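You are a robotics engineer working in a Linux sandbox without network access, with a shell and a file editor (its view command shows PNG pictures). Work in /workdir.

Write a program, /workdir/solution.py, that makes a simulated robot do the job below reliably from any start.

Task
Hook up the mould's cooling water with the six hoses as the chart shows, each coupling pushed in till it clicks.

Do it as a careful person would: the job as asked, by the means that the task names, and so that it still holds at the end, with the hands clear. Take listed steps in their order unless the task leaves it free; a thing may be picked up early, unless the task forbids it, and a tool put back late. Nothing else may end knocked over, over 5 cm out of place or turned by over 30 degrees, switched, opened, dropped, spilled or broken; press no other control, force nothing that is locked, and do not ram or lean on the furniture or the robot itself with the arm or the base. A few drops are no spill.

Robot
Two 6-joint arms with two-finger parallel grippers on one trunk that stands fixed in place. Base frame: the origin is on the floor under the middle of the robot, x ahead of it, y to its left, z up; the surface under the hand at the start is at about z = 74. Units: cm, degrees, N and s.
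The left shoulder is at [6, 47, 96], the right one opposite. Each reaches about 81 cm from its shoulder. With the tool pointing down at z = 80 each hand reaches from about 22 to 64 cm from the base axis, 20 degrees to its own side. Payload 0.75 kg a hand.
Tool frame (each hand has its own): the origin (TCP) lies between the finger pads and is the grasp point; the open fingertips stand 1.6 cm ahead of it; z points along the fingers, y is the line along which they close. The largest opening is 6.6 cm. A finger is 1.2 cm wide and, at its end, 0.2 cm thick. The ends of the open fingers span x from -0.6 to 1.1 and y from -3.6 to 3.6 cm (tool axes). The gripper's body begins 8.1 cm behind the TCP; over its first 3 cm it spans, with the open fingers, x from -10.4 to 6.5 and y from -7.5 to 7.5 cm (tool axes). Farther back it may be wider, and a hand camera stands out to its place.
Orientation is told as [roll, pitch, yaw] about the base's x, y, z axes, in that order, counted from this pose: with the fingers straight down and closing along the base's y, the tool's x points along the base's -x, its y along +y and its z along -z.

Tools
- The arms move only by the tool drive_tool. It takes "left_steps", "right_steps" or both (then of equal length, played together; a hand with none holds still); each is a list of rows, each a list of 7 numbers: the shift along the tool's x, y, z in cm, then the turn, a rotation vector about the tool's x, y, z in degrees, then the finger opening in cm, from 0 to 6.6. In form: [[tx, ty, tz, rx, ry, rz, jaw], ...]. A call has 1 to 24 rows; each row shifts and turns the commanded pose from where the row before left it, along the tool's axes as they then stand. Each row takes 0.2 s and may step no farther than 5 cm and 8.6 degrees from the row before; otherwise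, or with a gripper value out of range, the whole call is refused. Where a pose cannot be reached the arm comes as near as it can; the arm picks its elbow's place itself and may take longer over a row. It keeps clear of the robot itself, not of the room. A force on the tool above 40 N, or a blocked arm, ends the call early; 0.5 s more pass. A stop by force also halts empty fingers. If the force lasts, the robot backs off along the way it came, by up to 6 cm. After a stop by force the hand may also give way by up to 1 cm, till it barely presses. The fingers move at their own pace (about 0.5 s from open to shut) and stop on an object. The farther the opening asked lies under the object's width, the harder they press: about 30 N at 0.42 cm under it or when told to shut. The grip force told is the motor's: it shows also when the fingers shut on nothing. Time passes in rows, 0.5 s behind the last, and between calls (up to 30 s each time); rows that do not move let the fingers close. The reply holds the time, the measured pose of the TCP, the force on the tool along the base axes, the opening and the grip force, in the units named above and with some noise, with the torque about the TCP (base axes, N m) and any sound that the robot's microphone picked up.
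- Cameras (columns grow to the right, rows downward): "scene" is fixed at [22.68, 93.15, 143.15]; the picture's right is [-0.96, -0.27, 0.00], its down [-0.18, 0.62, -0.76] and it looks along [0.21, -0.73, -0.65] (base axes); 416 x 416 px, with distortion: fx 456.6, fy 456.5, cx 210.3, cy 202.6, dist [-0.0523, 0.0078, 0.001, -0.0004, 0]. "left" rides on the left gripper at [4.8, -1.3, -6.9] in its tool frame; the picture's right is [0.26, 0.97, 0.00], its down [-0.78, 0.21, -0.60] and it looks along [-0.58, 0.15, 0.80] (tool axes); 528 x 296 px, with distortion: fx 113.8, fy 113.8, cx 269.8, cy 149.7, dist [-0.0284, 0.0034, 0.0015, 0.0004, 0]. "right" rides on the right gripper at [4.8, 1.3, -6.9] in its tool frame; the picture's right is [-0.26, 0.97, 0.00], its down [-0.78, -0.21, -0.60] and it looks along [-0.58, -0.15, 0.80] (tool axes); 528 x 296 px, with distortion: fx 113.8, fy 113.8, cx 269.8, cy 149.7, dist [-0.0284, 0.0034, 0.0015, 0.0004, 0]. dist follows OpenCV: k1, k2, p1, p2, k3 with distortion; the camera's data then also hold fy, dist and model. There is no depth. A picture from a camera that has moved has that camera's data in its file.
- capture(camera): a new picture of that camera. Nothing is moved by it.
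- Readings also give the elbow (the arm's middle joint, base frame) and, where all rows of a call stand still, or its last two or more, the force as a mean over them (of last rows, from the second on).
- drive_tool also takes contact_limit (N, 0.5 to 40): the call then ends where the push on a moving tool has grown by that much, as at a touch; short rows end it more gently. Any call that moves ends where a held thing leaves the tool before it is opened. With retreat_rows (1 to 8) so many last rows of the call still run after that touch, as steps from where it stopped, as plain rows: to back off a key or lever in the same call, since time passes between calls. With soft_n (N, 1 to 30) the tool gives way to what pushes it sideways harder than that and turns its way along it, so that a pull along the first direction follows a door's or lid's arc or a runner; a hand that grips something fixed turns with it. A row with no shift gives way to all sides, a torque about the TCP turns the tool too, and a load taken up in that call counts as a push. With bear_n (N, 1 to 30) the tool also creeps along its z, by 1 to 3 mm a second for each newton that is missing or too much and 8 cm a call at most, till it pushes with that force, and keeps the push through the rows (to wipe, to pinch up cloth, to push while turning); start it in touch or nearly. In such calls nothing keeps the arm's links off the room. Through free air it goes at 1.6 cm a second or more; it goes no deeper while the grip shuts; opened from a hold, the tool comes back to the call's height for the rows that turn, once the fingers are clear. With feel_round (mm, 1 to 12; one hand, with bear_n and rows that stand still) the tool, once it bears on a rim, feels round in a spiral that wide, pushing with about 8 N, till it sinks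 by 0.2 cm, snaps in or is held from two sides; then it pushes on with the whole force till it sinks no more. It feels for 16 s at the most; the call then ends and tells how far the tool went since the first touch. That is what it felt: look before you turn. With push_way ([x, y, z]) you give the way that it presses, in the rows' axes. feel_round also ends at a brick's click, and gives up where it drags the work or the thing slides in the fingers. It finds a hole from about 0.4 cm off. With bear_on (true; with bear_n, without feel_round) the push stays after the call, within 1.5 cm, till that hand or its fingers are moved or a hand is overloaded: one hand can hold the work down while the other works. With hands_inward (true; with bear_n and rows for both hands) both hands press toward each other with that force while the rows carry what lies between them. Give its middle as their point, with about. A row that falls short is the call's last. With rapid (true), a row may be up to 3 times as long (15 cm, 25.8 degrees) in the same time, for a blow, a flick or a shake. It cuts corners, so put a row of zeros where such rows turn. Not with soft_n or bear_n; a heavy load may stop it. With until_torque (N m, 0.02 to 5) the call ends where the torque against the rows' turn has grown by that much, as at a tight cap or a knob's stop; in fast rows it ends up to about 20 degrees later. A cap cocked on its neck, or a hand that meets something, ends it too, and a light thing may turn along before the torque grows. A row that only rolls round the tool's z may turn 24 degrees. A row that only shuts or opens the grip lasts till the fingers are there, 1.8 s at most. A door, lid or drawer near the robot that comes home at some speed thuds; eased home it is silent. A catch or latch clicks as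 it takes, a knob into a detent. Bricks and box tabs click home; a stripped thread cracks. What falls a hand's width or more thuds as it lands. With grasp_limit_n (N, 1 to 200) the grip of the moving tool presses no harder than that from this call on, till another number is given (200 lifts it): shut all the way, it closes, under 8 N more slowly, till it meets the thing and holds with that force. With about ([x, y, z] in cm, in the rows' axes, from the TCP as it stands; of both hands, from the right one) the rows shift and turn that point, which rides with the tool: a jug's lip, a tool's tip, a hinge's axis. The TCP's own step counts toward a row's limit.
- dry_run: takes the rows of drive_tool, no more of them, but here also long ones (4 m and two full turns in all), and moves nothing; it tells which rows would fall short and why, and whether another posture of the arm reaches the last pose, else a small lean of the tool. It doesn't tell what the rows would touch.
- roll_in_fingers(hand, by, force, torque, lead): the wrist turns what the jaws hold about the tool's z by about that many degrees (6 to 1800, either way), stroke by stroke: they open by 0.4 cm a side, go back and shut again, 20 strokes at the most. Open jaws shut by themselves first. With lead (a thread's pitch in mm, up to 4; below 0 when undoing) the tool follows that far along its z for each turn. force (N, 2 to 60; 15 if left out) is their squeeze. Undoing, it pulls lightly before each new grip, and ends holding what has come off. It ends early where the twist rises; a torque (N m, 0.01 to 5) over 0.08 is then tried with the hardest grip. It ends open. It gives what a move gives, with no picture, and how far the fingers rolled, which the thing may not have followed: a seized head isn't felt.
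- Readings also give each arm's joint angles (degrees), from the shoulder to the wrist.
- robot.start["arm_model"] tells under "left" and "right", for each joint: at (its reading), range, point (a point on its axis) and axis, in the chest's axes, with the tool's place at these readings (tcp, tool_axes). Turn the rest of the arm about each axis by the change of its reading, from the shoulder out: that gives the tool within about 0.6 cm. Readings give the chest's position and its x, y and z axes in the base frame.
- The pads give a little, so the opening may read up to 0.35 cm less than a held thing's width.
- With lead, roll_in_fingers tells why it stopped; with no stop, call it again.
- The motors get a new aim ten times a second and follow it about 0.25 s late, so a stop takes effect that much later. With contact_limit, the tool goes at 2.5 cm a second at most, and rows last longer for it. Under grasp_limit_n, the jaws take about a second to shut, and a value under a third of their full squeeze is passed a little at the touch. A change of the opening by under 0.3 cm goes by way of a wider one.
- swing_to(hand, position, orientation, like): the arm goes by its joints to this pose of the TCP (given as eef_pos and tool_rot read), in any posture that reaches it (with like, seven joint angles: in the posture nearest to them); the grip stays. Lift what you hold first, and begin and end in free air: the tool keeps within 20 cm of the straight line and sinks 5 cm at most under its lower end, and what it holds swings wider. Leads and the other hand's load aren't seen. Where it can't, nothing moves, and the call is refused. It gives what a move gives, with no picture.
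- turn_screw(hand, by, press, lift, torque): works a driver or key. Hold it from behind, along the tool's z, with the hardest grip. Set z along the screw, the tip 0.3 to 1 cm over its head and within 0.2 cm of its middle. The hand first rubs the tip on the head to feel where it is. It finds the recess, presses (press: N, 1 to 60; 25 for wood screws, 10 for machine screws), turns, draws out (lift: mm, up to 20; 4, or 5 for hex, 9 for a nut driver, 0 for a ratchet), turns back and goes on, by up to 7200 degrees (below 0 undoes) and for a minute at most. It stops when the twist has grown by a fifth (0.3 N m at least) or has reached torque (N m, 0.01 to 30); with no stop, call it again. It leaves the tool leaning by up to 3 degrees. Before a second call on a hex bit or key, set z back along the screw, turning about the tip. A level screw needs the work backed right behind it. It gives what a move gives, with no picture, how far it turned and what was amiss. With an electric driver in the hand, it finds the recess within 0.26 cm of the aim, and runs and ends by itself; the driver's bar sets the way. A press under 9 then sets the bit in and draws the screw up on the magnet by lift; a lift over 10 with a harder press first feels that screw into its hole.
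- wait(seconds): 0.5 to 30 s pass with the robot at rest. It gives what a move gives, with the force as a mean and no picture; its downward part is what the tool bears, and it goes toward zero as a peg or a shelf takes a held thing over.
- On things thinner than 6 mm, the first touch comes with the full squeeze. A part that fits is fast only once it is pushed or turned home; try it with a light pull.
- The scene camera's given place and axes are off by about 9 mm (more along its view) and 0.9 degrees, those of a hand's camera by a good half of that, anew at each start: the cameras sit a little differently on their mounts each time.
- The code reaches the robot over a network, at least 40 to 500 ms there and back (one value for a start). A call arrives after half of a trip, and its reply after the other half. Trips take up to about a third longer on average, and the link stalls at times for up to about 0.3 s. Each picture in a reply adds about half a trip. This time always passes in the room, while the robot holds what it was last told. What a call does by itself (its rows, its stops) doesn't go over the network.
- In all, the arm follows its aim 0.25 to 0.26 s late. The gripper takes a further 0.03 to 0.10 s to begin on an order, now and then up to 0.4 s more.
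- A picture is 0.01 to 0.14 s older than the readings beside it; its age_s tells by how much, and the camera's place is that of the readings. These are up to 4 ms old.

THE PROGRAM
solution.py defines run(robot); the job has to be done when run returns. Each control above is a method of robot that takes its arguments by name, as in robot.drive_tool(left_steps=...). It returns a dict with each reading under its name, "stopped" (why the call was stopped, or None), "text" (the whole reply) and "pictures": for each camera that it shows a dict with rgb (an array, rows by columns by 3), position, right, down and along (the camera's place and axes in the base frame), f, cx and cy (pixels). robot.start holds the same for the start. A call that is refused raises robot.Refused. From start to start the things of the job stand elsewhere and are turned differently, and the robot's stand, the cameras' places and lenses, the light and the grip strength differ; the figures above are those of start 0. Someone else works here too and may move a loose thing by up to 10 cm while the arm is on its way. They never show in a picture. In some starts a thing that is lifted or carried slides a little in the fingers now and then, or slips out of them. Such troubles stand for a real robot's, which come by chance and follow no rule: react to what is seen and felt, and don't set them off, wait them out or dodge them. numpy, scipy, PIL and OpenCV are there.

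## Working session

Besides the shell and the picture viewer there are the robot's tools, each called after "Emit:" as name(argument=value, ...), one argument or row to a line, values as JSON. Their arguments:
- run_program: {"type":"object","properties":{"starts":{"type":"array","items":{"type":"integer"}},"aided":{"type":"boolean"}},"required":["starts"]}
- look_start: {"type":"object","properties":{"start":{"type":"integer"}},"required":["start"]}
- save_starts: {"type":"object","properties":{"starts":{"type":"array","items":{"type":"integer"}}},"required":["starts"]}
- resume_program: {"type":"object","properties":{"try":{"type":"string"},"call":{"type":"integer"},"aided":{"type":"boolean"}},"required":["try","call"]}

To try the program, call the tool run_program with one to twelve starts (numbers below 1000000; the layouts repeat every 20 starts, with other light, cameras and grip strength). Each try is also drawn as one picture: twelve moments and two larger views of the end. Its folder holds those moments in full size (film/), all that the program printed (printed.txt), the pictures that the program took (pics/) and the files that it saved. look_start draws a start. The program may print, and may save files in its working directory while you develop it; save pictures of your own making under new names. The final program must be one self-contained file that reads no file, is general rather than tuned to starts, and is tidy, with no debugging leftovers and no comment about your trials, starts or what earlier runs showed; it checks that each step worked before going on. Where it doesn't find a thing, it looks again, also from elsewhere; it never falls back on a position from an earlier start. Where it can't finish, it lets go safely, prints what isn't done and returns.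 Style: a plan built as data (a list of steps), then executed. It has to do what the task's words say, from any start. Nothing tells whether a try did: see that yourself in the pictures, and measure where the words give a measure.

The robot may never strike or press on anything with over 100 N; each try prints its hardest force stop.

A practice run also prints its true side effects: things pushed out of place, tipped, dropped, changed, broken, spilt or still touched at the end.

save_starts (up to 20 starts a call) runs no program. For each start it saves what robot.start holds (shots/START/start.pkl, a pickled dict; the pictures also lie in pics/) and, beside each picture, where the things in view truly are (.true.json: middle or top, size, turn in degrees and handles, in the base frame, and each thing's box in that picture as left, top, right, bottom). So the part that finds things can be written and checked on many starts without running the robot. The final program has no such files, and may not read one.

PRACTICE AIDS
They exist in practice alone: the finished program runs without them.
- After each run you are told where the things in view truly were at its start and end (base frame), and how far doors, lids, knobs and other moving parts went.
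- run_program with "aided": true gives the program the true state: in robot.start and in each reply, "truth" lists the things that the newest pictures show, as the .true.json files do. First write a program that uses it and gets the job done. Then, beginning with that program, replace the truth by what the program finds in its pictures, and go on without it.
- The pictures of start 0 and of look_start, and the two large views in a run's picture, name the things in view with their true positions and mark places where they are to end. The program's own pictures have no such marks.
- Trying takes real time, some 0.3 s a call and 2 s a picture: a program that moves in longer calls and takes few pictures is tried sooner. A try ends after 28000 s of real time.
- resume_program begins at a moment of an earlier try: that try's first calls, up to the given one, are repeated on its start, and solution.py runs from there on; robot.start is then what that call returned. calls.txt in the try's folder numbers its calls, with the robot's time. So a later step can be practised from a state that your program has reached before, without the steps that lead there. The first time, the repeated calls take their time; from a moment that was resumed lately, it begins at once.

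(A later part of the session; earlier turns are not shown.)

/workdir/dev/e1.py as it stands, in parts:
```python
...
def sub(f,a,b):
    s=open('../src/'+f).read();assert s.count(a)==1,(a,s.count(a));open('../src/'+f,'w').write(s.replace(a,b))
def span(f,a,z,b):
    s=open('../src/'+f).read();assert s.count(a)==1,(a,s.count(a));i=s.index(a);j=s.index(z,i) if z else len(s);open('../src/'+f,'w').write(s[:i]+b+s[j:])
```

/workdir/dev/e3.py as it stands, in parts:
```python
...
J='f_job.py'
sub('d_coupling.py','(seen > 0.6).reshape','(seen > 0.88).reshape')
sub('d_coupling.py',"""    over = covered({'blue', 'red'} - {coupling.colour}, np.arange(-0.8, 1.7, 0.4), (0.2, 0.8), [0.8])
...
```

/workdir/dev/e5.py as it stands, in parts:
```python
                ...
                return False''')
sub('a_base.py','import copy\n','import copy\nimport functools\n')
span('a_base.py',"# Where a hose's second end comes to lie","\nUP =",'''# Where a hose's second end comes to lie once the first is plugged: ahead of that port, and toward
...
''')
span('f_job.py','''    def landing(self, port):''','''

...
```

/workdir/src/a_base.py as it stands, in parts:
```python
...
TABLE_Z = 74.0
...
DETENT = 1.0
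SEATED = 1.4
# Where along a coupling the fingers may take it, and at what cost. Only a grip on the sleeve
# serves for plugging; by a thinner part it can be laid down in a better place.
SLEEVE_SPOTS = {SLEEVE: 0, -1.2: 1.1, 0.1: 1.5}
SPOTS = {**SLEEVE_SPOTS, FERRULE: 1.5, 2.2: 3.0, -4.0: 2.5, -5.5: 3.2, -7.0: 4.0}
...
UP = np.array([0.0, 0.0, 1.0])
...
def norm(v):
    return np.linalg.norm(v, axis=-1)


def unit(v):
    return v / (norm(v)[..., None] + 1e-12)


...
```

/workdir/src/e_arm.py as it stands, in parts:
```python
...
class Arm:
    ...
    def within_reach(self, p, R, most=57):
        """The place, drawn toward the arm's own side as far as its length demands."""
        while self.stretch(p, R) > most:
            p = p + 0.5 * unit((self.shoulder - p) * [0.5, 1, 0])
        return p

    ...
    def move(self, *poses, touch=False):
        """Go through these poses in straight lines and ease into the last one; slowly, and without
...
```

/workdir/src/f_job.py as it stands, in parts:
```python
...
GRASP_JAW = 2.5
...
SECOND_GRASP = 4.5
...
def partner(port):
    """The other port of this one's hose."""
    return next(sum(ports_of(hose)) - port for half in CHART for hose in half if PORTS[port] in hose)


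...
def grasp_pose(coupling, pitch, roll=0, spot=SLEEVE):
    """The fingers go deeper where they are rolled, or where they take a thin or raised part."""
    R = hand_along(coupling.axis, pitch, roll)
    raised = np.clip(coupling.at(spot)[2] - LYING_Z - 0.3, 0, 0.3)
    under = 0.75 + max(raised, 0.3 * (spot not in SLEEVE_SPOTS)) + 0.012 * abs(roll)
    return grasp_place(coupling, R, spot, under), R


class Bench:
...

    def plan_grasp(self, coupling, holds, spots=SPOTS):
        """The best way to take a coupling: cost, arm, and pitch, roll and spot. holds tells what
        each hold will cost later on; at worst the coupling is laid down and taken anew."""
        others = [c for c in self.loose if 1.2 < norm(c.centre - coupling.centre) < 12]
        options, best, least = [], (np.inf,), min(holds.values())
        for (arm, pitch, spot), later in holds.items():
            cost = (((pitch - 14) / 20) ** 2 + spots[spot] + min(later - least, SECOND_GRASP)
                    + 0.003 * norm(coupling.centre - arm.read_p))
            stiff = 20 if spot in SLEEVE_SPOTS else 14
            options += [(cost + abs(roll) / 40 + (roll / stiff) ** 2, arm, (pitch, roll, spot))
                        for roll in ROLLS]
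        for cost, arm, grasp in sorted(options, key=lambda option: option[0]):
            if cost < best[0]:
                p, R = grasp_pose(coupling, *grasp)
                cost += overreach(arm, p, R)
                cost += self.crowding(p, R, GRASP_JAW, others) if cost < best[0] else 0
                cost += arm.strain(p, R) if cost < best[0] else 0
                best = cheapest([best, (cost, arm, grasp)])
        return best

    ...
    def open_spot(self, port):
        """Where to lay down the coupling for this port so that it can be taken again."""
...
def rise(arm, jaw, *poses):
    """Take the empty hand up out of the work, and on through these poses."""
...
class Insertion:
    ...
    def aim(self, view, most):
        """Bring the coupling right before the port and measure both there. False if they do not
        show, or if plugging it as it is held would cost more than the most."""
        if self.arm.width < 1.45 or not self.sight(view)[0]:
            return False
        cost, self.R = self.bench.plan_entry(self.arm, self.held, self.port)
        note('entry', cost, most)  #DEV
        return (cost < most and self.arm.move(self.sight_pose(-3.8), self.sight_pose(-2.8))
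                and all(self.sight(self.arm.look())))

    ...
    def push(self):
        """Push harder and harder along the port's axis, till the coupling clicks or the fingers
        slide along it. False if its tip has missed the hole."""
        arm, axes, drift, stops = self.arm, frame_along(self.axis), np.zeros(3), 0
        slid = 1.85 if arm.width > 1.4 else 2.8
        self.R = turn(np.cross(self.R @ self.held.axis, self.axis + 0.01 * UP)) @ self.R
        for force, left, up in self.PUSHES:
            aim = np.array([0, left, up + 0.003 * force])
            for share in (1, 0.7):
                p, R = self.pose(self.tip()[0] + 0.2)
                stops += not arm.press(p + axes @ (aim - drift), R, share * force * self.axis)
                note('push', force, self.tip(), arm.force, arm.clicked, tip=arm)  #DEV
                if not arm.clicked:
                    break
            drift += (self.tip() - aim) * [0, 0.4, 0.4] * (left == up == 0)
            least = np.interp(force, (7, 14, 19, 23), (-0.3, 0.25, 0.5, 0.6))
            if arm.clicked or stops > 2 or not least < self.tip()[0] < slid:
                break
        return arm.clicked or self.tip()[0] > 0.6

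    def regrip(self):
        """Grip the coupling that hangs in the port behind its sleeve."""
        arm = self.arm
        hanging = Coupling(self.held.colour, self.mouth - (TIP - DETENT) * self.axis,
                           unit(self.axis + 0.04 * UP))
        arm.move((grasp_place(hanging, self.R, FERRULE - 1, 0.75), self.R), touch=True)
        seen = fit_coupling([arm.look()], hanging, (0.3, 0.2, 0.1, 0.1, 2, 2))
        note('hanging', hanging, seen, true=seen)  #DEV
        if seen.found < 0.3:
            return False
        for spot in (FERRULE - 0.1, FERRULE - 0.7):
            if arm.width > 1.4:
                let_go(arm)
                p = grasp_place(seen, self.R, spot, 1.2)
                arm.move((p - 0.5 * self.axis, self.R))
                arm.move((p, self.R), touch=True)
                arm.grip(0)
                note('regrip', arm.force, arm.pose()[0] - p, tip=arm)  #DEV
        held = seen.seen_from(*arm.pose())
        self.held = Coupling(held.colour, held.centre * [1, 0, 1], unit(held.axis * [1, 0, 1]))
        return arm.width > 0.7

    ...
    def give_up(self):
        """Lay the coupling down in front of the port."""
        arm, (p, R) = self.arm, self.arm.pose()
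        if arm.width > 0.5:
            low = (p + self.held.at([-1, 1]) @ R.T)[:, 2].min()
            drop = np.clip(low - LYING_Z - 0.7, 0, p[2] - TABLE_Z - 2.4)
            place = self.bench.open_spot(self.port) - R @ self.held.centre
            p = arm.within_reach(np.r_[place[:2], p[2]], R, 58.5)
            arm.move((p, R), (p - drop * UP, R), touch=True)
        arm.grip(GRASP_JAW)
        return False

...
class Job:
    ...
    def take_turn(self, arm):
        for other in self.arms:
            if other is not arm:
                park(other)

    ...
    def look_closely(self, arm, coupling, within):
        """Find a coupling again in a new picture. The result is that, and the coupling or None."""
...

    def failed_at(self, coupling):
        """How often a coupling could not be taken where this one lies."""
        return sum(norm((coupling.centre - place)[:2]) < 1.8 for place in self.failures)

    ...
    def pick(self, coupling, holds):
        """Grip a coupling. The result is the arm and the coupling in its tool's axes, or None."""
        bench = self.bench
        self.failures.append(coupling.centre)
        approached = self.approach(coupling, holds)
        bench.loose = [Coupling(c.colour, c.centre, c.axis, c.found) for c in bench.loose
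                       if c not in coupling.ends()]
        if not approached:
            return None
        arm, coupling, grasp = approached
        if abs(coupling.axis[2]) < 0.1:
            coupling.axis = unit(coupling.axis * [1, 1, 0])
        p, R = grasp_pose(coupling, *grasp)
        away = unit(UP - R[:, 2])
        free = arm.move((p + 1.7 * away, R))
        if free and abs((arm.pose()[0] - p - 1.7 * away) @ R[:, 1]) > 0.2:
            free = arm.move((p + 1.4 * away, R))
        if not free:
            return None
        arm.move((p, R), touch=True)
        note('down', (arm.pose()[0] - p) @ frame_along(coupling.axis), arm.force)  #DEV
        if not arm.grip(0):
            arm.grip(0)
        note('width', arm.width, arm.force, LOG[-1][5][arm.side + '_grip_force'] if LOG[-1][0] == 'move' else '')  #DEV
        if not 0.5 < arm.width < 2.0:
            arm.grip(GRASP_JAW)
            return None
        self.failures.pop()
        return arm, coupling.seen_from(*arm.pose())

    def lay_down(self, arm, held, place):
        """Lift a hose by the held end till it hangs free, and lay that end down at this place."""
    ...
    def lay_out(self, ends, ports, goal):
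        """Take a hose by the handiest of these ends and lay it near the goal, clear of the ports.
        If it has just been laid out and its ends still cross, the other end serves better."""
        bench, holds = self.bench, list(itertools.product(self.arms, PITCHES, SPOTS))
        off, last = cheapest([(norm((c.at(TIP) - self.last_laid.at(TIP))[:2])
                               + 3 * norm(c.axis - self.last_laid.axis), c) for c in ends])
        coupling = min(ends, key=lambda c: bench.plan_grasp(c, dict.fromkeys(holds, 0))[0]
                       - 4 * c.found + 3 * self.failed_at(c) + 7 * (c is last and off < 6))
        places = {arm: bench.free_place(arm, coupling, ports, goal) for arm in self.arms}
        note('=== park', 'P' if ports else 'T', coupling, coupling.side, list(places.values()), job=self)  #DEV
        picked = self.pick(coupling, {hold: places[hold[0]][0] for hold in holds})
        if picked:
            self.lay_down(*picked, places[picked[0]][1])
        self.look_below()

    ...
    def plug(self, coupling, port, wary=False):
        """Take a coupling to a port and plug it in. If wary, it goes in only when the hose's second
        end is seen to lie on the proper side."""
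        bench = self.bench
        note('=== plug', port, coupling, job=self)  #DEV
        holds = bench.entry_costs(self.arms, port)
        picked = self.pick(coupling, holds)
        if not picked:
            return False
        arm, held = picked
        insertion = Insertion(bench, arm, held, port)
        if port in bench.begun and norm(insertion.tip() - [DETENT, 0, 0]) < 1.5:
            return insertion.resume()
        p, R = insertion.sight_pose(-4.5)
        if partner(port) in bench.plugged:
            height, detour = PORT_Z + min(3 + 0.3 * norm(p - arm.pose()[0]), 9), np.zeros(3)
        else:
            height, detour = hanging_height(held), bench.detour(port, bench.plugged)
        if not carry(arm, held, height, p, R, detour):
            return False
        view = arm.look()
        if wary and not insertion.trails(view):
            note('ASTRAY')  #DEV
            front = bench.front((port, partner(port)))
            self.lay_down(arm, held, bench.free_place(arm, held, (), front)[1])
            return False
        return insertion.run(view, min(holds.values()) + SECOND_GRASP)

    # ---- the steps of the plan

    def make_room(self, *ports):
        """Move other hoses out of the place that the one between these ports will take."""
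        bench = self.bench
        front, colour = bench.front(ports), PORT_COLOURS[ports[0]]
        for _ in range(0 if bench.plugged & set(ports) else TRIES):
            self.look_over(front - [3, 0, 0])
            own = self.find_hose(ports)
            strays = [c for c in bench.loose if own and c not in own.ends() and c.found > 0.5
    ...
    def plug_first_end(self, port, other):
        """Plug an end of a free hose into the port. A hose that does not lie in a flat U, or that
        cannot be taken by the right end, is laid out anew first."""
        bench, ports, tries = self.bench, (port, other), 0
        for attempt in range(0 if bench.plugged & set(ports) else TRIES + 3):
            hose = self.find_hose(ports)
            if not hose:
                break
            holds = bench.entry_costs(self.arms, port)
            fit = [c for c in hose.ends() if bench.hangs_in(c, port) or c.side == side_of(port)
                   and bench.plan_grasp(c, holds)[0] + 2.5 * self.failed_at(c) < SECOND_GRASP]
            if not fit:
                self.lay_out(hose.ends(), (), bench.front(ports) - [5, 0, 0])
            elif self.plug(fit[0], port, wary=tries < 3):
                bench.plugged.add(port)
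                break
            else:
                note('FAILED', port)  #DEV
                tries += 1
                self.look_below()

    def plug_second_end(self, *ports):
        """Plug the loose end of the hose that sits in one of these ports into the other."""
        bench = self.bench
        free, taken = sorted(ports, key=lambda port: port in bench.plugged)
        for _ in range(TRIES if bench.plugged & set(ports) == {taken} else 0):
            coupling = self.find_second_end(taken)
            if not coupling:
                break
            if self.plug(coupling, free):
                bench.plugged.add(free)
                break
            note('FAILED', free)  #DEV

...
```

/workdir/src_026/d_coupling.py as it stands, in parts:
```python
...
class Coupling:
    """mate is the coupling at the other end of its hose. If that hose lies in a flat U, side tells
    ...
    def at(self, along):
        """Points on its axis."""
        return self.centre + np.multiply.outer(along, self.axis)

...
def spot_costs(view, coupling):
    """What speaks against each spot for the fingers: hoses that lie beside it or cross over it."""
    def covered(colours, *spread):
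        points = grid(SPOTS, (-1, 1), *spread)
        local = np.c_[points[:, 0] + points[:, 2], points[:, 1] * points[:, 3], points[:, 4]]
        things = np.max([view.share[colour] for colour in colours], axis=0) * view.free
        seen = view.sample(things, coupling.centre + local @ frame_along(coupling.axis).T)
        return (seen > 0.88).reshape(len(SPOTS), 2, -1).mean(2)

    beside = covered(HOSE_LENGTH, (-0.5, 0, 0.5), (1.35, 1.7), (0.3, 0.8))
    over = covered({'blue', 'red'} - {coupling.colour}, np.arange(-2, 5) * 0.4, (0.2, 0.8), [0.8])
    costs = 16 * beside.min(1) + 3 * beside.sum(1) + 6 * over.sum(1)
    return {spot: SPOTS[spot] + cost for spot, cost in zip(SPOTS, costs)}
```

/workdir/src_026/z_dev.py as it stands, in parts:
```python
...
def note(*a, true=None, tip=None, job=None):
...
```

```bash
cd /workdir/dev && cat > e6.py <<'E'
from e1 import sub,span
span('f_job.py','''    def failed_at(self, coupling):''','''        if abs(coupling.axis[2]) < 0.1:''','''    def failed_at(self, coupling, spots=SPOTS):
        """How often a coupling could not be taken by these spots where this one lies."""
        return sum(norm((coupling.centre - place)[:2]) < 1.8
                   for place, spot in self.failures if spot in spots)

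    def approach(self, coupling, holds):
        """Bring the open fingers over a coupling, looking again on the way. The result is the
        arm, the coupling (None if it cannot be taken) and the way to take it. A coupling that lies
        half hidden and has been missed before is tried for even if a look does not find it."""
        bench, hidden = self.bench, self.failed_at(coupling) > 0
        tried = {spot: 3 * self.failed_at(coupling, [spot]) for spot in SPOTS}
        cost, arm, grasp = bench.plan_grasp(coupling, holds, tried)
        note('grasp', cost, arm.side, *grasp)  #DEV
        holds = {hold: later for hold, later in holds.items() if arm in hold}
        self.take_turn(arm)
        level = Coupling(coupling.colour, coupling.centre, unit(coupling.axis * [1, 1, 0.3]))
        p, R = grasp_pose(level, *grasp[:2])
        p = p + [0, 0, 7] - 2 * level.axis
        while bench.crowding(p - UP, R, 5) > 0:
            p = p + UP
        p = arm.within_reach(p, R, 58.5)
        rise(arm, 4.5, (np.r_[p[:2], max(p[2] + 1, 89)], R), (p, R))
        view, seen = self.look_closely(arm, coupling, 3.5)
        note('hover', seen, true=seen)  #DEV
        if not seen and not hidden:
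            return arm, None, grasp
        coupling, arm.jaw = seen or coupling, GRASP_JAW
        spots = {spot: cost + tried[spot] for spot, cost in spot_costs(view, coupling).items()}
        for _ in range(3):
            cost, _, grasp = bench.plan_grasp(coupling, holds, spots)
            note('grasp', cost, *grasp[:2], 'spot', grasp[2])  #DEV
            p, R = grasp_pose(coupling, *grasp)
            crowding, away = bench.crowding(p, R, GRASP_JAW), unit(UP - R[:, 2])
            if crowding > 9 or not arm.move((p + 4.5 * away, R), (p + 2.6 * away, R)):
                return arm, None, grasp
            _, seen = self.look_closely(arm, coupling, 1.5)
            note('near', seen, true=seen)  #DEV
            if not seen and not hidden:
                return arm, None, grasp
            coupling = seen or coupling
            if bench.crowding(*grasp_pose(coupling, *grasp), GRASP_JAW) < crowding + 2.5:
                break
        return arm, coupling, grasp

    def pick(self, coupling, holds):
        """Grip a coupling. The result is the arm and the coupling in its tool's axes, or None."""
        bench, ends = self.bench, coupling.ends()
        arm, coupling, grasp = self.approach(coupling, holds)
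        self.failures.append((ends[0].centre, grasp[2]))
        bench.loose = [Coupling(c.colour, c.centre, c.axis, c.found) for c in bench.loose
                       if c not in ends]
        if not coupling:
            return None
''')
sub('f_job.py','''    def plan_grasp(self, coupling, holds, spots=SPOTS):
        """The best way to take a coupling: cost, arm, and pitch, roll and spot. holds tells what
        each hold will cost later on; at worst the coupling is laid down and taken anew."""''','''    def plan_grasp(self, coupling, holds, spots=None):
        """The best way to take a coupling: cost, arm, and pitch, roll and spot. holds tells what
        each hold will cost later on; at worst the coupling is laid down and taken anew. spots
        tells what else speaks against each spot."""''')
sub('f_job.py','''            cost = (((pitch - 14) / 20) ** 2 + spots[spot] + min(later - least, SECOND_GRASP)
                    + 0.003 * norm(coupling.centre - arm.read_p))''','''            cost = (((pitch - 14) / 20) ** 2 + SPOTS[spot] + (spots[spot] if spots else 0)
                    + min(later - least, SECOND_GRASP) + 0.003 * norm(coupling.centre - arm.read_p))''')
sub('d_coupling.py','''    costs = 16 * beside.min(1) + 3 * beside.sum(1) + 6 * over.sum(1)
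    return {spot: SPOTS[spot] + cost for spot, cost in zip(SPOTS, costs)}''','''    return dict(zip(SPOTS, 16 * beside.min(1) + 3 * beside.sum(1) + 6 * over.sum(1)))''')
E
python3 e6.py; grep -n "def pick" -A32 ../src/f_job.py
```

```text
740:    def pick(self, coupling, holds):
741-        """Grip a coupling. The result is the arm and the coupling in its tool's axes, or None."""
742-        bench, ends = self.bench, coupling.ends()
743-        arm, coupling, grasp = self.approach(coupling, holds)
744-        self.failures.append((ends[0].centre, grasp[2]))
745-        bench.loose = [Coupling(c.colour, c.centre, c.axis, c.found) for c in bench.loose
746-                       if c not in ends]
747-        if not coupling:
748-            return None
749-        if abs(coupling.axis[2]) < 0.1:
750-            coupling.axis = unit(coupling.axis * [1, 1, 0])
751-        p, R = grasp_pose(coupling, *grasp)
752-        away = unit(UP - R[:, 2])
753-        free = arm.move((p + 1.7 * away, R))
754-        if free and abs((arm.pose()[0] - p - 1.7 * away) @ R[:, 1]) > 0.2:
755-            free = arm.move((p + 1.4 * away, R))
756-        if not free:
757-            return None
758-        arm.move((p, R), touch=True)
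759-        note('down', (arm.pose()[0] - p) @ frame_along(coupling.axis), arm.force)  #DEV
760-        if not arm.grip(0):
761-            arm.grip(0)
762-        note('width', arm.width, arm.force, LOG[-1][5][arm.side + '_grip_force'] if LOG[-1][0] == 'move' else '')  #DEV
763-        if not 0.5 < arm.width < 2.0:
764-            arm.grip(GRASP_JAW)
765-            return None
766-        self.failures.pop()
767-        return arm, coupling.seen_from(*arm.pose())
768-
769-    def lay_down(self, arm, held, place):
770-        """Lift a hose by the held end till it hangs free, and lay that end down at this place."""
771-        self.last_laid = Coupling(held.colour, place, heading(0))
772-        R = hand_for(held, heading(0))
```

```bash
cd /workdir/dev && cat > e7.py <<'E'
from e1 import sub,span
sub('f_job.py','''        self.failures.pop()
        return arm, coupling.seen_from''','''        return arm, coupling.seen_from''')
sub('f_job.py','''        """Grip a coupling. The result is the arm and the coupling in its tool's axes, or None."""''','''        """Grip a coupling. The result is the arm and the coupling in its tool's axes, or None.
        The grasp counts as a failure till it has served its purpose."""''')
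sub('f_job.py','''        if picked:
            self.lay_down(''','''        if picked:
            self.failures.pop()
            self.lay_down(''')
sub('f_job.py','''                bench.plugged.add(port)
''','''                self.mark_plugged(port)
''')
sub('f_job.py','''                bench.plugged.add(free)
''','''                self.mark_plugged(free)
''')
sub('f_job.py','''    # ---- the steps of the plan
''','''    def mark_plugged(self, port):
        self.bench.plugged.add(port)
        self.failures.pop()

    # ---- the steps of the plan
''')
sub('f_job.py','''        if partner(port) in bench.plugged:
            height, detour''','''        if partner(port) in bench.plugged:
            if arm.width < SLEEVE_WIDTH and norm((coupling.centre - bench.open_spot(port))[:2]) < 6:
                return insertion.give_up()
            height, detour''')
sub('f_job.py','''            low = (p + self.held.at([-1, 1]) @ R.T)[:, 2].min()
''','''            p = np.r_[p[:2], max(p[2], TABLE_Z + 2.6)]
            low = (p + self.held.at([-1, 1]) @ R.T)[:, 2].min()
''')
sub('f_job.py','''            p = arm.within_reach(np.r_[place[:2], p[2]], R, 58.5)
            arm.move((p, R), (p - drop * UP, R), touch=True)''','''            place = arm.within_reach(np.r_[place[:2], p[2]], R, 58.5)
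            arm.move((p, R), (place, R), (place - drop * UP, R), touch=True)''')
sub('f_job.py','self.arm.width < 1.45 or','self.arm.width < SLEEVE_WIDTH or')
sub('f_job.py','1.85 if arm.width > 1.4 else','1.85 if arm.width > SLEEVE_WIDTH else')
sub('f_job.py','            if arm.width > 1.4:','            if arm.width > SLEEVE_WIDTH:')
sub('a_base.py','SEATED = 1.4\n','SEATED = 1.4\n# Fingers that stay farther apart than this hold the sleeve.\nSLEEVE_WIDTH = 1.42\n')
E
python3 e7.py && cd .. && python3 build.py TRIES=5
```

```text
1855 lines
```

Emit:
run_program(
  starts=[136,107,115,120,124,129,128,137,111,118],
  aided=true,
)

```text
start 136: the program ran to its end; ended at 860 s after 531 calls; force stops 0; side effects: none; picture: runs/027_start136/film.png
truly, at the start (base frame, cm): black hose middle [52.6, 35.6, 74.6]; hose coupling middle [62.1, 34.2, 74.9], turned -120.0 degrees; hose coupling middle [58.5, 28.0, 74.9], turned -120.0 degrees; red hose middle [33.1, 4.8, 74.6]; hose coupling middle [42.2, 9.0, 74.9], turned -85.0 degrees; hose coupling middle [42.9, 3.8, 74.9], turned -75.0 degrees; blue hose middle [32.3, -15.1, 75.2]; hose coupling middle [43.5, -12.3, 75.2], turned 117.0 degrees; hose coupling middle [43.7, -15.2, 75.0], turned 77.0 degrees; blue hose middle [41.6, -20.8, 74.6]; hose coupling middle [53.7, -17.6, 74.9], turned -92.0 degrees; hose coupling middle [53.4, -24.8, 74.9], turned -92.0 degrees; red hose middle [31.7, -30.5, 74.6]; hose coupling middle [41.8, -28.6, 74.9], turned -100.0 degrees; hose coupling middle [40.5, -35.7, 74.9], turned -100.0 degrees; black hose middle [35.7, -51.5, 74.6]
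truly, at the end (base frame, cm): black hose middle [44.7, 11.6, 77.6]; hose coupling middle [52.7, 17.2, 78.1], turned -81.0 degrees; hose coupling middle [54.1, 9.1, 78.2], turned -81.0 degrees; red hose middle [46.4, -5.1, 77.7]; hose coupling middle [55.5, 0.4, 78.1], turned -82.0 degrees; hose coupling middle [56.4, -8.7, 78.2], turned -89.0 degrees; blue hose middle [44.2, -5.2, 77.7]; hose coupling middle [56.4, -12.8, 78.2], turned 88.0 degrees; hose coupling middle [54.8, 4.5, 78.2], turned 102.0 degrees; blue hose middle [45.9, -24.2, 77.0]; hose coupling middle [56.4, -17.1, 78.2], turned -90.0 degrees; hose coupling middle [58.0, -33.4, 78.2], turned -116.0 degrees; red hose middle [48.8, -25.0, 77.1]; hose coupling middle [56.4, -21.2, 78.2], turned -92.0 degrees; hose coupling middle [59.8, -29.7, 78.1], turned -112.0 degrees; black hose middle [46.2, -37.2, 77.6]
All six hoses are connected.

start 107: the program ran to its end; ended at 883 s after 458 calls; force stops 0; side effects: none; picture: runs/027_start107/film.png
truly, at the start (base frame, cm): black hose middle [52.2, 34.9, 74.6]; hose coupling middle [59.6, 41.0, 74.9], turned -73.0 degrees; hose coupling middle [61.7, 34.2, 74.9], turned -72.0 degrees; red hose middle [37.1, 14.5, 74.6]; hose coupling middle [47.3, 16.0, 74.9], turned -102.0 degrees; hose coupling middle [45.8, 9.0, 74.9], turned -102.0 degrees; blue hose middle [32.1, -0.5, 74.6]; hose coupling middle [44.6, -0.2, 74.9], turned -106.0 degrees; hose coupling middle [42.6, -7.2, 74.9], turned -106.0 degrees; blue hose middle [34.4, -18.7, 74.6]; hose coupling middle [46.4, -15.3, 74.9], turned -91.0 degrees; hose coupling middle [46.3, -22.5, 74.9], turned -91.0 degrees; red hose middle [27.8, -30.1, 74.6]; hose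 coupling middle [36.2, -24.2, 74.9], turned -76.0 degrees; hose coupling middle [38.0, -31.2, 74.9], turned -76.0 degrees; black hose middle [34.7, -44.1, 74.6]
truly, at the end (base frame, cm): black hose middle [44.3, 17.0, 77.7]; hose coupling middle [53.5, 20.3, 78.1], turned -95.0 degrees; hose coupling middle [52.8, 12.2, 78.2], turned -96.0 degrees; red hose middle [44.8, -1.2, 77.4]; hose coupling middle [52.0, 3.3, 78.2], turned -95.0 degrees; hose coupling middle [56.4, -3.7, 78.2], turned -89.0 degrees; blue hose middle [43.0, -1.1, 76.9]; hose coupling middle [52.3, 7.4, 78.2], turned -92.0 degrees; hose coupling middle [56.4, -7.8, 78.2], turned -92.0 degrees; blue hose middle [42.9, -18.0, 77.1]; hose coupling middle [56.4, -12.1, 78.2], turned -89.0 degrees; hose coupling middle [52.2, -26.7, 78.2], turned -95.0 degrees; red hose middle [44.9, -18.0, 77.3]; hose coupling middle [56.3, -16.2, 78.1], turned -93.0 degrees; hose coupling middle [52.4, -22.6, 78.2], turned -92.0 degrees; black hose middle [43.1, -35.1, 77.7]
All six hoses are connected.

start 115: the program ran to its end; ended at 696 s after 429 calls; force stops 0; side effects: none; picture: runs/027_start115/film.png
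truly, at the start (base frame, cm): black hose middle [32.2, 37.6, 74.6]; hose coupling middle [41.6, 38.9, 74.9], turned -104.0 degrees; hose coupling middle [39.9, 31.9, 74.9], turned -104.0 degrees; red hose middle [30.1, 25.0, 74.6]; hose coupling middle [40.4, 24.8, 74.9], turned -112.0 degrees; hose coupling middle [37.8, 18.1, 74.9], turned -112.0 degrees; blue hose middle [31.6, 5.3, 74.6]; hose coupling middle [43.8, 7.8, 74.9], turned -95.0 degrees; hose coupling middle [43.2, 0.7, 74.9], turned -95.0 degrees; blue hose middle [25.8, -2.7, 74.6]; hose coupling middle [38.2, -4.3, 74.9], turned -114.0 degrees; hose coupling middle [35.3, -10.8, 74.9], turned -114.0 degrees; red hose middle [32.1, -21.1, 74.6]; hose coupling middle [41.7, -17.2, 74.9], turned -88.0 degrees; hose coupling middle [41.9, -24.4, 74.9], turned -88.0 degrees; black hose middle [29.4, -42.3, 74.6]
truly, at the end (base frame, cm): black hose middle [38.9, 23.8, 77.7]; hose coupling middle [46.2, 30.3, 78.1], turned -73.0 degrees; hose coupling middle [48.6, 22.5, 78.2], turned -74.0 degrees; red hose middle [41.7, 8.9, 77.5]; hose coupling middle [51.0, 14.1, 78.2], turned -75.0 degrees; hose coupling middle [51.4, 6.2, 78.2], turned -88.0 degrees; blue hose middle [39.2, 8.7, 76.9]; hose coupling middle [49.9, 18.0, 78.1], turned -73.0 degrees; hose coupling middle [51.4, 2.2, 78.2], turned -91.0 degrees; blue hose middle [39.1, -9.8, 77.1]; hose coupling middle [51.4, -2.2, 78.2], turned -88.0 degrees; hose coupling middle [49.7, -17.9, 78.2], turned -86.0 degrees; red hose middle [40.8, -9.8, 77.6]; hose coupling middle [51.4, -6.3, 78.2], turned -90.0 degrees; hose coupling middle [49.2, -13.8, 78.2], turned -84.0 degrees; black hose middle [41.9, -27.6, 77.7]
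All six hoses are connected.

start 120: the program ran to its end; ended at 789 s after 446 calls; force stops 0; side effects: none; picture: runs/027_start120/film.png
truly, at the start (base frame, cm): black hose middle [46.5, 57.3, 74.6]; hose coupling middle [56.1, 57.3, 74.9], turned -112.0 degrees; hose coupling middle [53.4, 50.6, 74.9], turned -112.0 degrees; red hose middle [34.2, 38.8, 74.6]; hose coupling middle [44.5, 39.0, 74.9], turned -109.0 degrees; hose coupling middle [42.2, 32.2, 74.9], turned -109.0 degrees; blue hose middle [33.0, 19.2, 74.6]; hose coupling middle [45.4, 17.9, 74.9], turned -113.0 degrees; hose coupling middle [42.7, 11.3, 74.9], turned -113.0 degrees; blue hose middle [26.4, 3.1, 74.6]; hose coupling middle [38.8, 4.1, 74.9], turned -103.0 degrees; hose coupling middle [37.3, -3.0, 74.9], turned -102.0 degrees; red hose middle [29.7, -9.9, 74.6]; hose coupling middle [39.9, -8.3, 74.9], turned -102.0 degrees; hose coupling middle [38.4, -15.4, 74.9], turned -102.0 degrees; black hose middle [33.9, -29.3, 74.6]
truly, at the end (base frame, cm): black hose middle [47.1, 37.4, 77.7]; hose coupling middle [56.5, 40.2, 78.2], turned -98.0 degrees; hose coupling middle [55.3, 32.1, 78.2], turned -99.0 degrees; red hose middle [43.2, 21.1, 77.4]; hose coupling middle [53.9, 23.4, 78.1], turned -98.0 degrees; hose coupling middle [51.4, 16.3, 78.2], turned -90.0 degrees; blue hose middle [41.6, 21.2, 77.0]; hose coupling middle [54.5, 27.5, 78.2], turned -96.0 degrees; hose coupling middle [51.4, 12.2, 78.2], turned -92.0 degrees; blue hose middle [40.7, 0.9, 76.7]; hose coupling middle [51.4, 7.9, 78.1], turned -88.0 degrees; hose coupling middle [52.7, -7.9, 78.1], turned -115.0 degrees; red hose middle [43.9, 0.5, 76.8]; hose coupling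 middle [51.4, 3.8, 78.2], turned -92.0 degrees; hose coupling middle [54.7, -4.2, 78.1], turned -111.0 degrees; black hose middle [41.0, -11.6, 77.6]
All six hoses are connected.

start 124: the program ran to its end; ended at 750 s after 424 calls; force stops 0; side effects: none; picture: runs/027_start124/film.png
truly, at the start (base frame, cm): black hose middle [35.5, 23.4, 74.6]; hose coupling middle [42.7, 29.7, 74.9], turned -71.0 degrees; hose coupling middle [45.1, 23.0, 74.9], turned -70.0 degrees; red hose middle [41.6, 13.1, 74.6]; hose coupling middle [51.5, 15.8, 74.9], turned -96.0 degrees; hose coupling middle [50.8, 8.6, 74.9], turned -95.0 degrees; blue hose middle [31.9, 5.3, 74.6]; hose coupling middle [44.2, 3.0, 74.9], turned -117.0 degrees; hose coupling middle [40.9, -3.4, 74.9], turned -117.0 degrees; blue hose middle [34.0, -18.3, 74.6]; hose coupling middle [44.8, -12.0, 74.9], turned -77.0 degrees; hose coupling middle [46.4, -19.0, 74.9], turned -76.0 degrees; red hose middle [35.5, -32.2, 74.6]; hose coupling middle [43.9, -26.3, 74.9], turned -76.0 degrees; hose coupling middle [45.7, -33.3, 74.9], turned -76.0 degrees; black hose middle [34.9, -47.2, 74.6]
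truly, at the end (base frame, cm): black hose middle [46.6, 16.8, 77.7]; hose coupling middle [55.7, 20.4, 78.2], turned -94.0 degrees; hose coupling middle [55.2, 12.2, 78.2], turned -94.0 degrees; red hose middle [43.6, 1.1, 77.4]; hose coupling middle [54.7, 3.4, 78.2], turned -94.0 degrees; hose coupling middle [51.4, -3.7, 78.2], turned -91.0 degrees; blue hose middle [41.7, 1.0, 77.0]; hose coupling middle [54.9, 7.5, 78.2], turned -92.0 degrees; hose coupling middle [51.4, -7.8, 78.2], turned -92.0 degrees; blue hose middle [38.9, -18.5, 77.1]; hose coupling middle [51.4, -12.1, 78.2], turned -89.0 degrees; red hose middle [40.9, -18.6, 77.6]; hose coupling middle [51.4, -16.3, 78.2], turned -90.0 degrees; hose coupling middle [49.7, -22.0, 78.2], turned -89.0 degrees; black hose middle [40.9, -34.9, 77.7]; hose coupling middle [49.7, -39.0, 78.2], turned -90.0 degrees
All six hoses are connected.

start 129: the program ran to its end; ended at 612 s after 402 calls; force stops 0; side effects: none; picture: runs/027_start129/film.png
truly, at the start (base frame, cm): black hose middle [36.8, 38.9, 74.6]; hose coupling middle [46.1, 41.2, 74.9], turned -98.0 degrees; hose coupling middle [45.1, 34.0, 74.9], turned -98.0 degrees; red hose middle [38.4, 26.6, 74.6]; hose coupling middle [48.6, 27.8, 74.9], turned -104.0 degrees; hose coupling middle [46.9, 20.8, 74.9], turned -104.0 degrees; blue hose middle [37.3, 15.6, 74.6]; hose coupling middle [49.6, 13.6, 74.9], turned -116.0 degrees; hose coupling middle [46.4, 7.1, 74.9], turned -116.0 degrees; blue hose middle [34.3, -6.0, 74.6]; hose coupling middle [45.9, -1.2, 74.9], turned -84.0 degrees; hose coupling middle [46.6, -8.4, 74.9], turned -84.0 degrees; red hose middle [34.0, -18.5, 74.6]; hose coupling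 middle [43.7, -14.8, 74.9], turned -90.0 degrees; hose coupling middle [43.7, -22.0, 74.9], turned -90.0 degrees; black hose middle [31.4, -32.7, 74.6]
truly, at the end (base frame, cm): black hose middle [46.1, 29.0, 77.7]; hose coupling middle [54.5, 34.0, 78.2], turned -84.0 degrees; hose coupling middle [55.4, 25.9, 78.2], turned -84.0 degrees; red hose middle [46.7, 13.9, 77.7]; hose coupling middle [56.3, 17.2, 78.2], turned -85.0 degrees; hose coupling middle [56.4, 11.3, 78.2], turned -89.0 degrees; blue hose middle [44.5, 13.7, 76.9]; hose coupling middle [55.8, 21.3, 78.2], turned -83.0 degrees; hose coupling middle [56.4, 7.2, 78.1], turned -92.0 degrees; blue hose middle [43.5, -5.5, 76.9]; hose coupling middle [56.4, 2.8, 78.1], turned -87.0 degrees; hose coupling middle [53.1, -14.4, 78.2], turned -86.0 degrees; red hose middle [45.0, -5.2, 77.7]; hose coupling middle [56.4, -1.4, 78.2], turned -89.0 degrees; hose coupling middle [52.5, -10.3, 78.2], turned -85.0 degrees; black hose middle [45.4, -24.3, 77.6]
All six hoses are connected.

start 128: the program ran to its end; ended at 719 s after 461 calls; force stops 2, the hardest at 40 N; side effects: none; picture: runs/027_start128/film.png
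truly, at the start (base frame, cm): black hose middle [46.5, 33.5, 74.6]; hose coupling middle [53.6, 39.8, 74.9], turned -71.0 degrees; hose coupling middle [56.0, 33.0, 74.9], turned -71.0 degrees; red hose middle [35.4, 21.4, 74.6]; hose coupling middle [45.4, 18.9, 74.9], turned -124.0 degrees; hose coupling middle [41.3, 12.9, 74.9], turned -124.0 degrees; blue hose middle [29.3, 5.2, 74.6]; hose coupling middle [41.7, 6.8, 74.9], turned -99.0 degrees; hose coupling middle [40.5, -0.3, 74.9], turned -99.0 degrees; blue hose middle [34.7, -9.4, 74.6]; hose coupling middle [46.7, -6.0, 74.9], turned -91.0 degrees; hose coupling middle [46.6, -13.2, 74.9], turned -91.0 degrees; red hose middle [35.7, -21.5, 74.6]; hose coupling middle [46.0, -20.9, 74.9], turned -107.0 degrees; hose coupling middle [43.9, -27.8, 74.9], turned -107.0 degrees; black hose middle [45.8, -50.8, 74.6]
truly, at the end (base frame, cm): black hose middle [46.0, 22.1, 77.8]; hose coupling middle [54.8, 26.3, 78.2], turned -89.0 degrees; hose coupling middle [54.8, 18.1, 78.3], turned -90.0 degrees; red hose middle [46.1, 4.6, 77.9]; hose coupling middle [55.0, 9.3, 78.1], turned -89.0 degrees; hose coupling middle [56.4, 1.3, 78.3], turned -88.0 degrees; blue hose middle [44.2, 4.9, 77.0]; hose coupling middle [54.9, 13.4, 78.2], turned -86.0 degrees; hose coupling middle [56.4, -2.8, 78.1], turned -92.0 degrees; blue hose middle [43.5, -13.2, 77.0]; hose coupling middle [56.4, -7.2, 78.1], turned -88.0 degrees; hose coupling middle [53.6, -21.4, 78.2], turned -94.0 degrees; red hose middle [45.6, -13.4, 77.5]; hose coupling middle [56.4, -11.3, 78.2], turned -91.0 degrees; hose coupling middle [53.8, -17.3, 78.2], turned -92.0 degrees; black hose middle [44.5, -29.9, 77.7]
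All six hoses are connected.

start 137: the program ran to its end; ended at 821 s after 486 calls; force stops 0; side effects: none; picture: runs/027_start137/film.png
truly, at the start (base frame, cm): black hose middle [31.1, 25.7, 74.6]; hose coupling middle [37.0, 33.3, 74.9], turned -60.0 degrees; hose coupling middle [40.6, 27.0, 74.9], turned -60.0 degrees; red hose middle [30.3, 11.5, 75.1]; hose coupling middle [38.6, 16.7, 75.0], turned -78.0 degrees; hose coupling middle [39.9, 13.4, 74.9], turned -60.0 degrees; blue hose middle [26.3, 6.9, 74.8]; hose coupling middle [38.1, 4.6, 75.0], turned -117.0 degrees; hose coupling middle [36.6, 0.4, 74.9], turned -106.0 degrees; blue hose middle [30.7, -15.5, 74.6]; hose coupling middle [39.2, -6.4, 74.9], turned -60.0 degrees; hose coupling middle [42.8, -12.6, 74.9], turned -60.0 degrees; red hose middle [40.6, -26.4, 75.2]; hose coupling middle [49.8, -22.2, 74.9], turned -87.0 degrees; hose coupling middle [50.3, -29.4, 75.0], turned -85.0 degrees; black hose middle [26.1, -29.2, 74.6]
truly, at the end (base frame, cm): black hose middle [40.2, 15.8, 77.7]; hose coupling middle [47.2, 22.7, 78.2], turned -70.0 degrees; hose coupling middle [49.9, 15.0, 78.2], turned -71.0 degrees; red hose middle [42.6, 3.1, 77.3]; hose coupling middle [52.7, 6.8, 78.1], turned -76.0 degrees; hose coupling middle [51.3, 1.2, 78.3], turned -87.0 degrees; blue hose middle [39.8, 2.7, 77.0]; hose coupling middle [51.4, 10.6, 78.2], turned -71.0 degrees; hose coupling middle [51.4, -2.9, 78.2], turned -90.0 degrees; blue hose middle [41.9, -15.9, 77.0]; hose coupling middle [51.4, -7.2, 78.2], turned -88.0 degrees; hose coupling middle [55.2, -22.6, 78.2], turned -94.0 degrees; red hose middle [44.1, -15.9, 78.3]; hose coupling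 middle [51.4, -11.3, 78.2], turned -90.0 degrees; black hose middle [46.0, -30.9, 77.7]; hose coupling middle [55.0, -27.2, 78.2], turned -93.0 degrees
All six hoses are connected.

start 111: the program ran to its end; ended at 688 s after 430 calls; force stops 0; side effects: none; picture: runs/027_start111/film.png
truly, at the start (base frame, cm): black hose middle [50.7, 39.5, 74.6]; hose coupling middle [60.3, 39.8, 74.9], turned -110.0 degrees; hose coupling middle [57.8, 33.1, 74.9], turned -110.0 degrees; red hose middle [34.3, 26.7, 74.6]; hose coupling middle [44.1, 29.7, 74.9], turned -94.0 degrees; hose coupling middle [43.7, 22.5, 74.9], turned -94.0 degrees; blue hose middle [32.6, 5.5, 74.6]; hose coupling middle [44.9, 3.0, 74.9], turned -118.0 degrees; hose coupling middle [41.5, -3.3, 74.9], turned -118.0 degrees; blue hose middle [39.8, -6.8, 75.6]; hose coupling middle [51.1, -2.6, 74.9], turned -86.0 degrees; hose coupling middle [51.9, -9.9, 75.0], turned -84.0 degrees; red hose middle [38.5, -22.4, 74.6]; hose coupling middle [48.8, -22.9, 74.9], turned -113.0 degrees; hose coupling middle [46.0, -29.6, 74.9], turned -113.0 degrees; black hose middle [29.0, -44.8, 74.6]
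truly, at the end (base frame, cm): black hose middle [45.3, 24.2, 77.7]; hose coupling middle [54.7, 26.5, 78.2], turned -102.0 degrees; hose coupling middle [53.1, 18.5, 78.2], turned -102.0 degrees; red hose middle [44.5, 4.9, 77.6]; hose coupling middle [51.3, 9.8, 78.2], turned -99.0 degrees; hose coupling middle [56.2, 1.4, 78.2], turned -92.0 degrees; blue hose middle [43.1, 5.2, 76.9]; hose coupling middle [52.1, 13.9, 78.2], turned -98.0 degrees; hose coupling middle [56.4, -2.8, 78.2], turned -92.0 degrees; blue hose middle [45.7, -16.7, 78.8]; hose coupling middle [56.4, -7.2, 78.1], turned -87.0 degrees; hose coupling middle [57.3, -24.7, 78.2], turned -81.0 degrees; red hose middle [46.9, -16.7, 77.6]; hose coupling middle [56.4, -11.3, 78.2], turned -89.0 degrees; hose coupling middle [56.4, -20.7, 78.2], turned -79.0 degrees; black hose middle [50.7, -35.2, 77.7]
All six hoses are connected.

start 118: the program ran to its end; ended at 668 s after 405 calls; force stops 0; side effects: none; picture: runs/027_start118/film.png
truly, at the start (base frame, cm): black hose middle [52.2, 50.5, 74.6]; hose coupling middle [61.6, 48.7, 74.9], turned -123.0 degrees; hose coupling middle [57.7, 42.6, 74.9], turned -123.0 degrees; red hose middle [32.9, 28.6, 74.6]; hose coupling middle [42.5, 32.4, 74.9], turned -89.0 degrees; hose coupling middle [42.6, 25.2, 74.9], turned -89.0 degrees; blue hose middle [31.1, 14.1, 74.6]; hose coupling middle [43.5, 15.0, 74.9], turned -103.0 degrees; hose coupling middle [41.9, 7.9, 74.9], turned -103.0 degrees; blue hose middle [33.8, 2.2, 74.6]; hose coupling middle [46.2, 1.6, 74.9], turned -110.0 degrees; hose coupling middle [43.8, -5.2, 74.9], turned -110.0 degrees; red hose middle [39.8, -13.5, 74.6]; hose coupling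 middle [50.1, -13.5, 74.9], turned -111.0 degrees; hose coupling middle [47.6, -20.2, 74.9], turned -111.0 degrees; black hose middle [30.3, -26.4, 74.6]
truly, at the end (base frame, cm): black hose middle [44.9, 33.1, 77.7]; hose coupling middle [54.2, 36.0, 78.2], turned -98.0 degrees; hose coupling middle [53.1, 27.8, 78.2], turned -98.0 degrees; red hose middle [44.8, 14.3, 77.3]; hose coupling middle [51.9, 19.1, 78.2], turned -97.0 degrees; hose coupling middle [56.4, 11.3, 78.1], turned -89.0 degrees; blue hose middle [43.1, 14.6, 77.1]; hose coupling middle [52.4, 23.2, 78.2], turned -95.0 degrees; hose coupling middle [56.4, 7.2, 78.2], turned -92.0 degrees; blue hose middle [44.0, -4.5, 76.9]; hose coupling middle [56.3, 2.8, 78.1], turned -89.0 degrees; hose coupling middle [54.7, -13.0, 78.2], turned -96.0 degrees; red hose middle [46.1, -4.1, 77.7]; hose coupling middle [56.4, -1.2, 78.2], turned -92.0 degrees; hose coupling middle [55.0, -8.9, 78.2], turned -94.0 degrees; black hose middle [45.2, -21.1, 77.7]
All six hoses are connected.
```

```bash
cd /workdir && cp -r src src_027 && cd dev && R="027_136 027_107 027_115 027_120 027_124 027_129 027_128 027_137 027_111 027_118"; python3 sum.py $R | grep -E "##|>[3478] |FAIL|X|ASTRAY|RG|EMPTY|RESYNC|L[4-9] " | sed -E 's/SWEEP \[[^]]*\]/SW/g; s/stopped in row . //g' | cut -c1-170;  python3 drag.py 3,4,7,8 $R
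```

```text
## 027_136
200 c102 p27 L1 >2 l k3.5 p15 r-28 h17 h17 P26@1.8 Xc127<(left hand): held> P26@3.1 RG1.11 P25@1.6!
300 c163 p37 L1 >4 r k3.1 p25 r28 t3 h27 h27 P25@1.6 Xc189<(right hand): hel> P26@3.1 Xc190<(right hand): hel> RG1.66 RG1.11 P25@1.8!
374 c213 p43 L1 >3 r k2.4 p35 r12 h35?0.64 h35?0.60 P23@2.2 Xc234<(right hand): hel> RG1.11 P23@1.5!
575 c345 p71 L2 >7 r k2.5 p15 t5 h13 h13 SW P23@1.4!
620 c374 p76 L1 >8 r k2.1 p5 r-12 down[0.15, 0.11, 0.35] h6 h6 P25@2.0!
## 027_107
166 c69 p19 L1 >5 r k0.5 p20 r6 h21 h20 P23@1.9 RG1.11 P25@1.5!
241 c112 p26 L2 >3 l k0.2 p20 t5 h20 h20 SW P23@1.4!
306 c144 p31 L1 >4 r k1.0 p30 r6 h30?0.59 h30?0.57 P26@2.0 RG1.11 P23@1.4!
518 c261 p52 L2 >8 r k0.0 p15 t5 h17 h17 SW P23@1.7!
578 c292 p57 L1 >7 r k1.9 p10 r6 h12 h12 P25@1.9
672 c345 p67 L1 >11 r k1.6 p25 h22?0.61 h22?0.62 P25@2.0 RG1.12 P14@1.4!
744 c386 p74 L2 >1 l k0.0 p15 t8 h16 h15 P23@1.9 RG1.13 P14@1.4!
## 027_115
202 c112 p28 L2 >4 l k1.6 p15 t4 h13 h13 SW P19@1.2!
252 c143 p33 L1 >3 l k0.0 p15 h14 h14 P23@1.2!
421 c250 p56 L2 >8 r k0.0 p15 t5 h18 h18 SW P23@1.3!
472 c282 p61 L1 >7 r k1.0 p10 h15 h15 P23@1.4!
## 027_120
189 c96 p25 L2 >4 l k0.0 p15 t5 h17 h17 SW P23@1.3!
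238 c125 p30 L1 >3 l k0.0 p15 h18 h18 P23@1.2!
421 c230 p51 L2 >7 r k0.7 p25 t h26 h26 SW P26@1.7!
476 c263 p56 L1 >8 r k13.0 p35 r6 s-7.00 down[0.33, 0.31, 1.11] w0.03 FAIL
497 c275 p59 L1 >8 r k13.4 p35 s-7.00 down[0.27, 0.41, 1.14] w0.00 FAIL
518 c286 p62 L1 >8 r k19.1 p35 r6 s-7.00 down[0.13, 0.41, 1.11] w0.02 FAIL
539 c297 p65 L1 >8 r k9.6 p30 r-6 h31 h31 P26@1.4!
## 027_124
235 c114 p29 L2 >4 l k1.3 p25 t4 h24 h24 SW P23@1.2!
285 c144 p34 L1 >3 l k1.0 p30 r-6 h28 h27 P25@1.6!
459 c246 p55 L2 >8 r k3.4 p15 r-6 t5 h14 h14 SW P23@1.3!
511 c278 p60 L1 >7 r k4.5 p30 r20 h29 h29 P23@1.2!
## 027_129
178 c98 p25 L2 >8 r k0.0 p15 t4 h19 h20 P23@1.2!
219 c127 p30 L1 >7 r k1.1 p35 h33?0.62 h33 P26@1.1!
365 c227 p50 L2 >3 l k0.0 p15 t4 h17 h18 SW P19@1.2!
407 c255 p55 L1 >4 l k0.7 p15 r-12 h21 h21 P23@1.2!
## 027_128
172 c94 p25 L2 >8 r k0.0 p15 down[-0.05, 0.1, 0.34] t4 h18 h19 SW P25@1.8!
221 c127 p30 L1 >7 r k1.4 p25 r12 down[0.14, 0.18, 0.52] h24 h24 P23@1.5!
392 c233 p52 L2 >4 l k1.2 p25 t2 h26 h27 SW P23@1.2!
438 c263 p57 L1 >3 l k4.1 p30 r-12 down[0.1, -0.16, 0.43] h31 h30,?0.67 P19@0.4 h28 h27 P25@1.9!
496 c305 p65 L2 >1 l k0.2 p5 down[0.06, -0.1, 0.66] t8 h3 h4 P25@1.4 Xc327<(left hand): forc> P26@1.5 Xc329<(left hand): forc> P27@1.5 RG1.32 P26@1.4!
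## 027_137
104 c42 p15 L2 >4 l k0.4 p20 t7 h21 h21 P23@1.3!
151 c71 p20 L1 >3 l k0.2 p15 h17 h17 P23@1.4!
238 c121 p32 L2 >5 l k1.5 p25 t ASTRAY FAIL
273 c137 p36 L1 >5 l k0.7 p30 t ASTRAY FAIL
551 c309 p76 L2 >7 r k0.0 p15 t6 h13 h13 SW P23@1.4!
597 c338 p81 L1 >8 r k1.1 p15 r-6 h18 h18 P23@1.1!
## 027_111
108 c53 p15 L1 >5 r k3.6 p20 r28 h17 h17 P25@1.9 RG1.13 P25@1.9!
178 c98 p21 L2 >3 l k0.0 p15 t5 h16 h16 P23@1.4!
220 c125 p26 L1 >4 l k3.1 p35 h33?0.51 h34?0.56,?0.68 P26@1.0!
418 c251 p54 L2 >7 r k0.1 p15 t5 h16 h16 P23@1.4!
460 c278 p59 L1 >8 r k0.1 p20 h20 h21 P19@1.2!
628 c395 p80 L1 >0 l k0.0 p15 h16 h15 P26@1.8! RESYNC [ 0.17  0.71 -0.35 -4.15 -0.47  3.71] L 0
## 027_118
194 c100 p27 L2 >7 r k0.9 p25 t3 h26 h27 SW P23@1.2!
243 c130 p32 L1 >8 r k1.1 p30 r6 h28 h28 P26@1.2!
402 c233 p53 L2 >3 l k0.0 p15 t5 h17 h17 SW P23@1.4!
448 c262 p58 L1 >4 l k0.1 p15 h20 h21 P23@1.2!
027_136 4 roll 28>0 m(-5.9 1.2|-6.0 4.6) m(0.0 0.0|-2.4 8.8)
027_136 7 roll 0>-0 m(-5.4 -1.5|-4.7 3.1) m(0.0 0.0|-0.1 6.8)
027_107 3 roll -0>-8 m(-6.0 0.9|-5.9 5.7) m(0.0 0.0|-0.2 6.3)
027_107 8 roll 0>-0 m(-5.6 0.7|-5.3 5.3) m(0.0 0.0|-0.1 6.6)
027_115 4 roll -0>-4 m(-5.1 -1.0|-5.1 3.3) m(0.0 0.0|-1.2 5.8)
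027_115 8 roll -0>-0 m(-5.5 0.8|-5.5 5.9) m(0.0 0.0|-0.0 6.5)
027_120 4 roll 0>0 m(-5.7 -0.6|-5.5 4.2) m(0.0 0.0|-0.1 6.4)
027_120 7 roll 0>24 m(-6.0 -1.2|-5.9 1.7) m(0.0 0.0|-0.1 5.9)
027_124 4 roll -0>-24 m(-5.6 -1.1|-5.5 3.4) m(0.0 0.0|-0.1 6.5)
027_124 8 roll -6>0 m(-5.8 0.5|-5.7 5.4) m(0.0 0.0|-0.1 6.5)
027_129 8 roll -0>-0 m(-6.0 0.5|-5.6 4.6) m(0.0 0.0|-1.1 8.2)
027_129 3 roll -0>0 m(-5.7 0.1|-5.7 4.3) m(0.0 0.0|-1.9 5.6)
027_128 8 roll 0>-0 m(-5.4 0.3|-5.1 4.8) m(0.0 0.0|0.2 6.4)
027_128 4 roll -0>-28 m(-6.0 -0.9|-6.1 1.7) m(0.0 0.0|-0.4 4.6)
027_137 4 roll -0>-12 m(-5.7 -1.2|-6.1 6.3) m(0.0 0.0|-1.0 8.2)
027_137 7 roll 0>-0 m(-5.2 -0.6|-5.3 5.3) m(0.0 0.0|-0.9 7.6)
027_111 3 roll -0>0 m(-6.2 1.0|-5.9 5.8) m(0.0 0.0|-1.3 8.8)
027_111 7 roll -0>4 m(-5.5 -1.7|-5.3 3.5) m(0.0 0.0|-0.5 6.1)
027_118 7 roll 0>24 m(-5.6 -1.0|-5.7 2.1) m(0.0 0.0|-1.3 4.9)
027_118 3 roll -0>0 m(-6.0 0.4|-5.8 5.1) m(0.0 0.0|-0.1 6.6)
```

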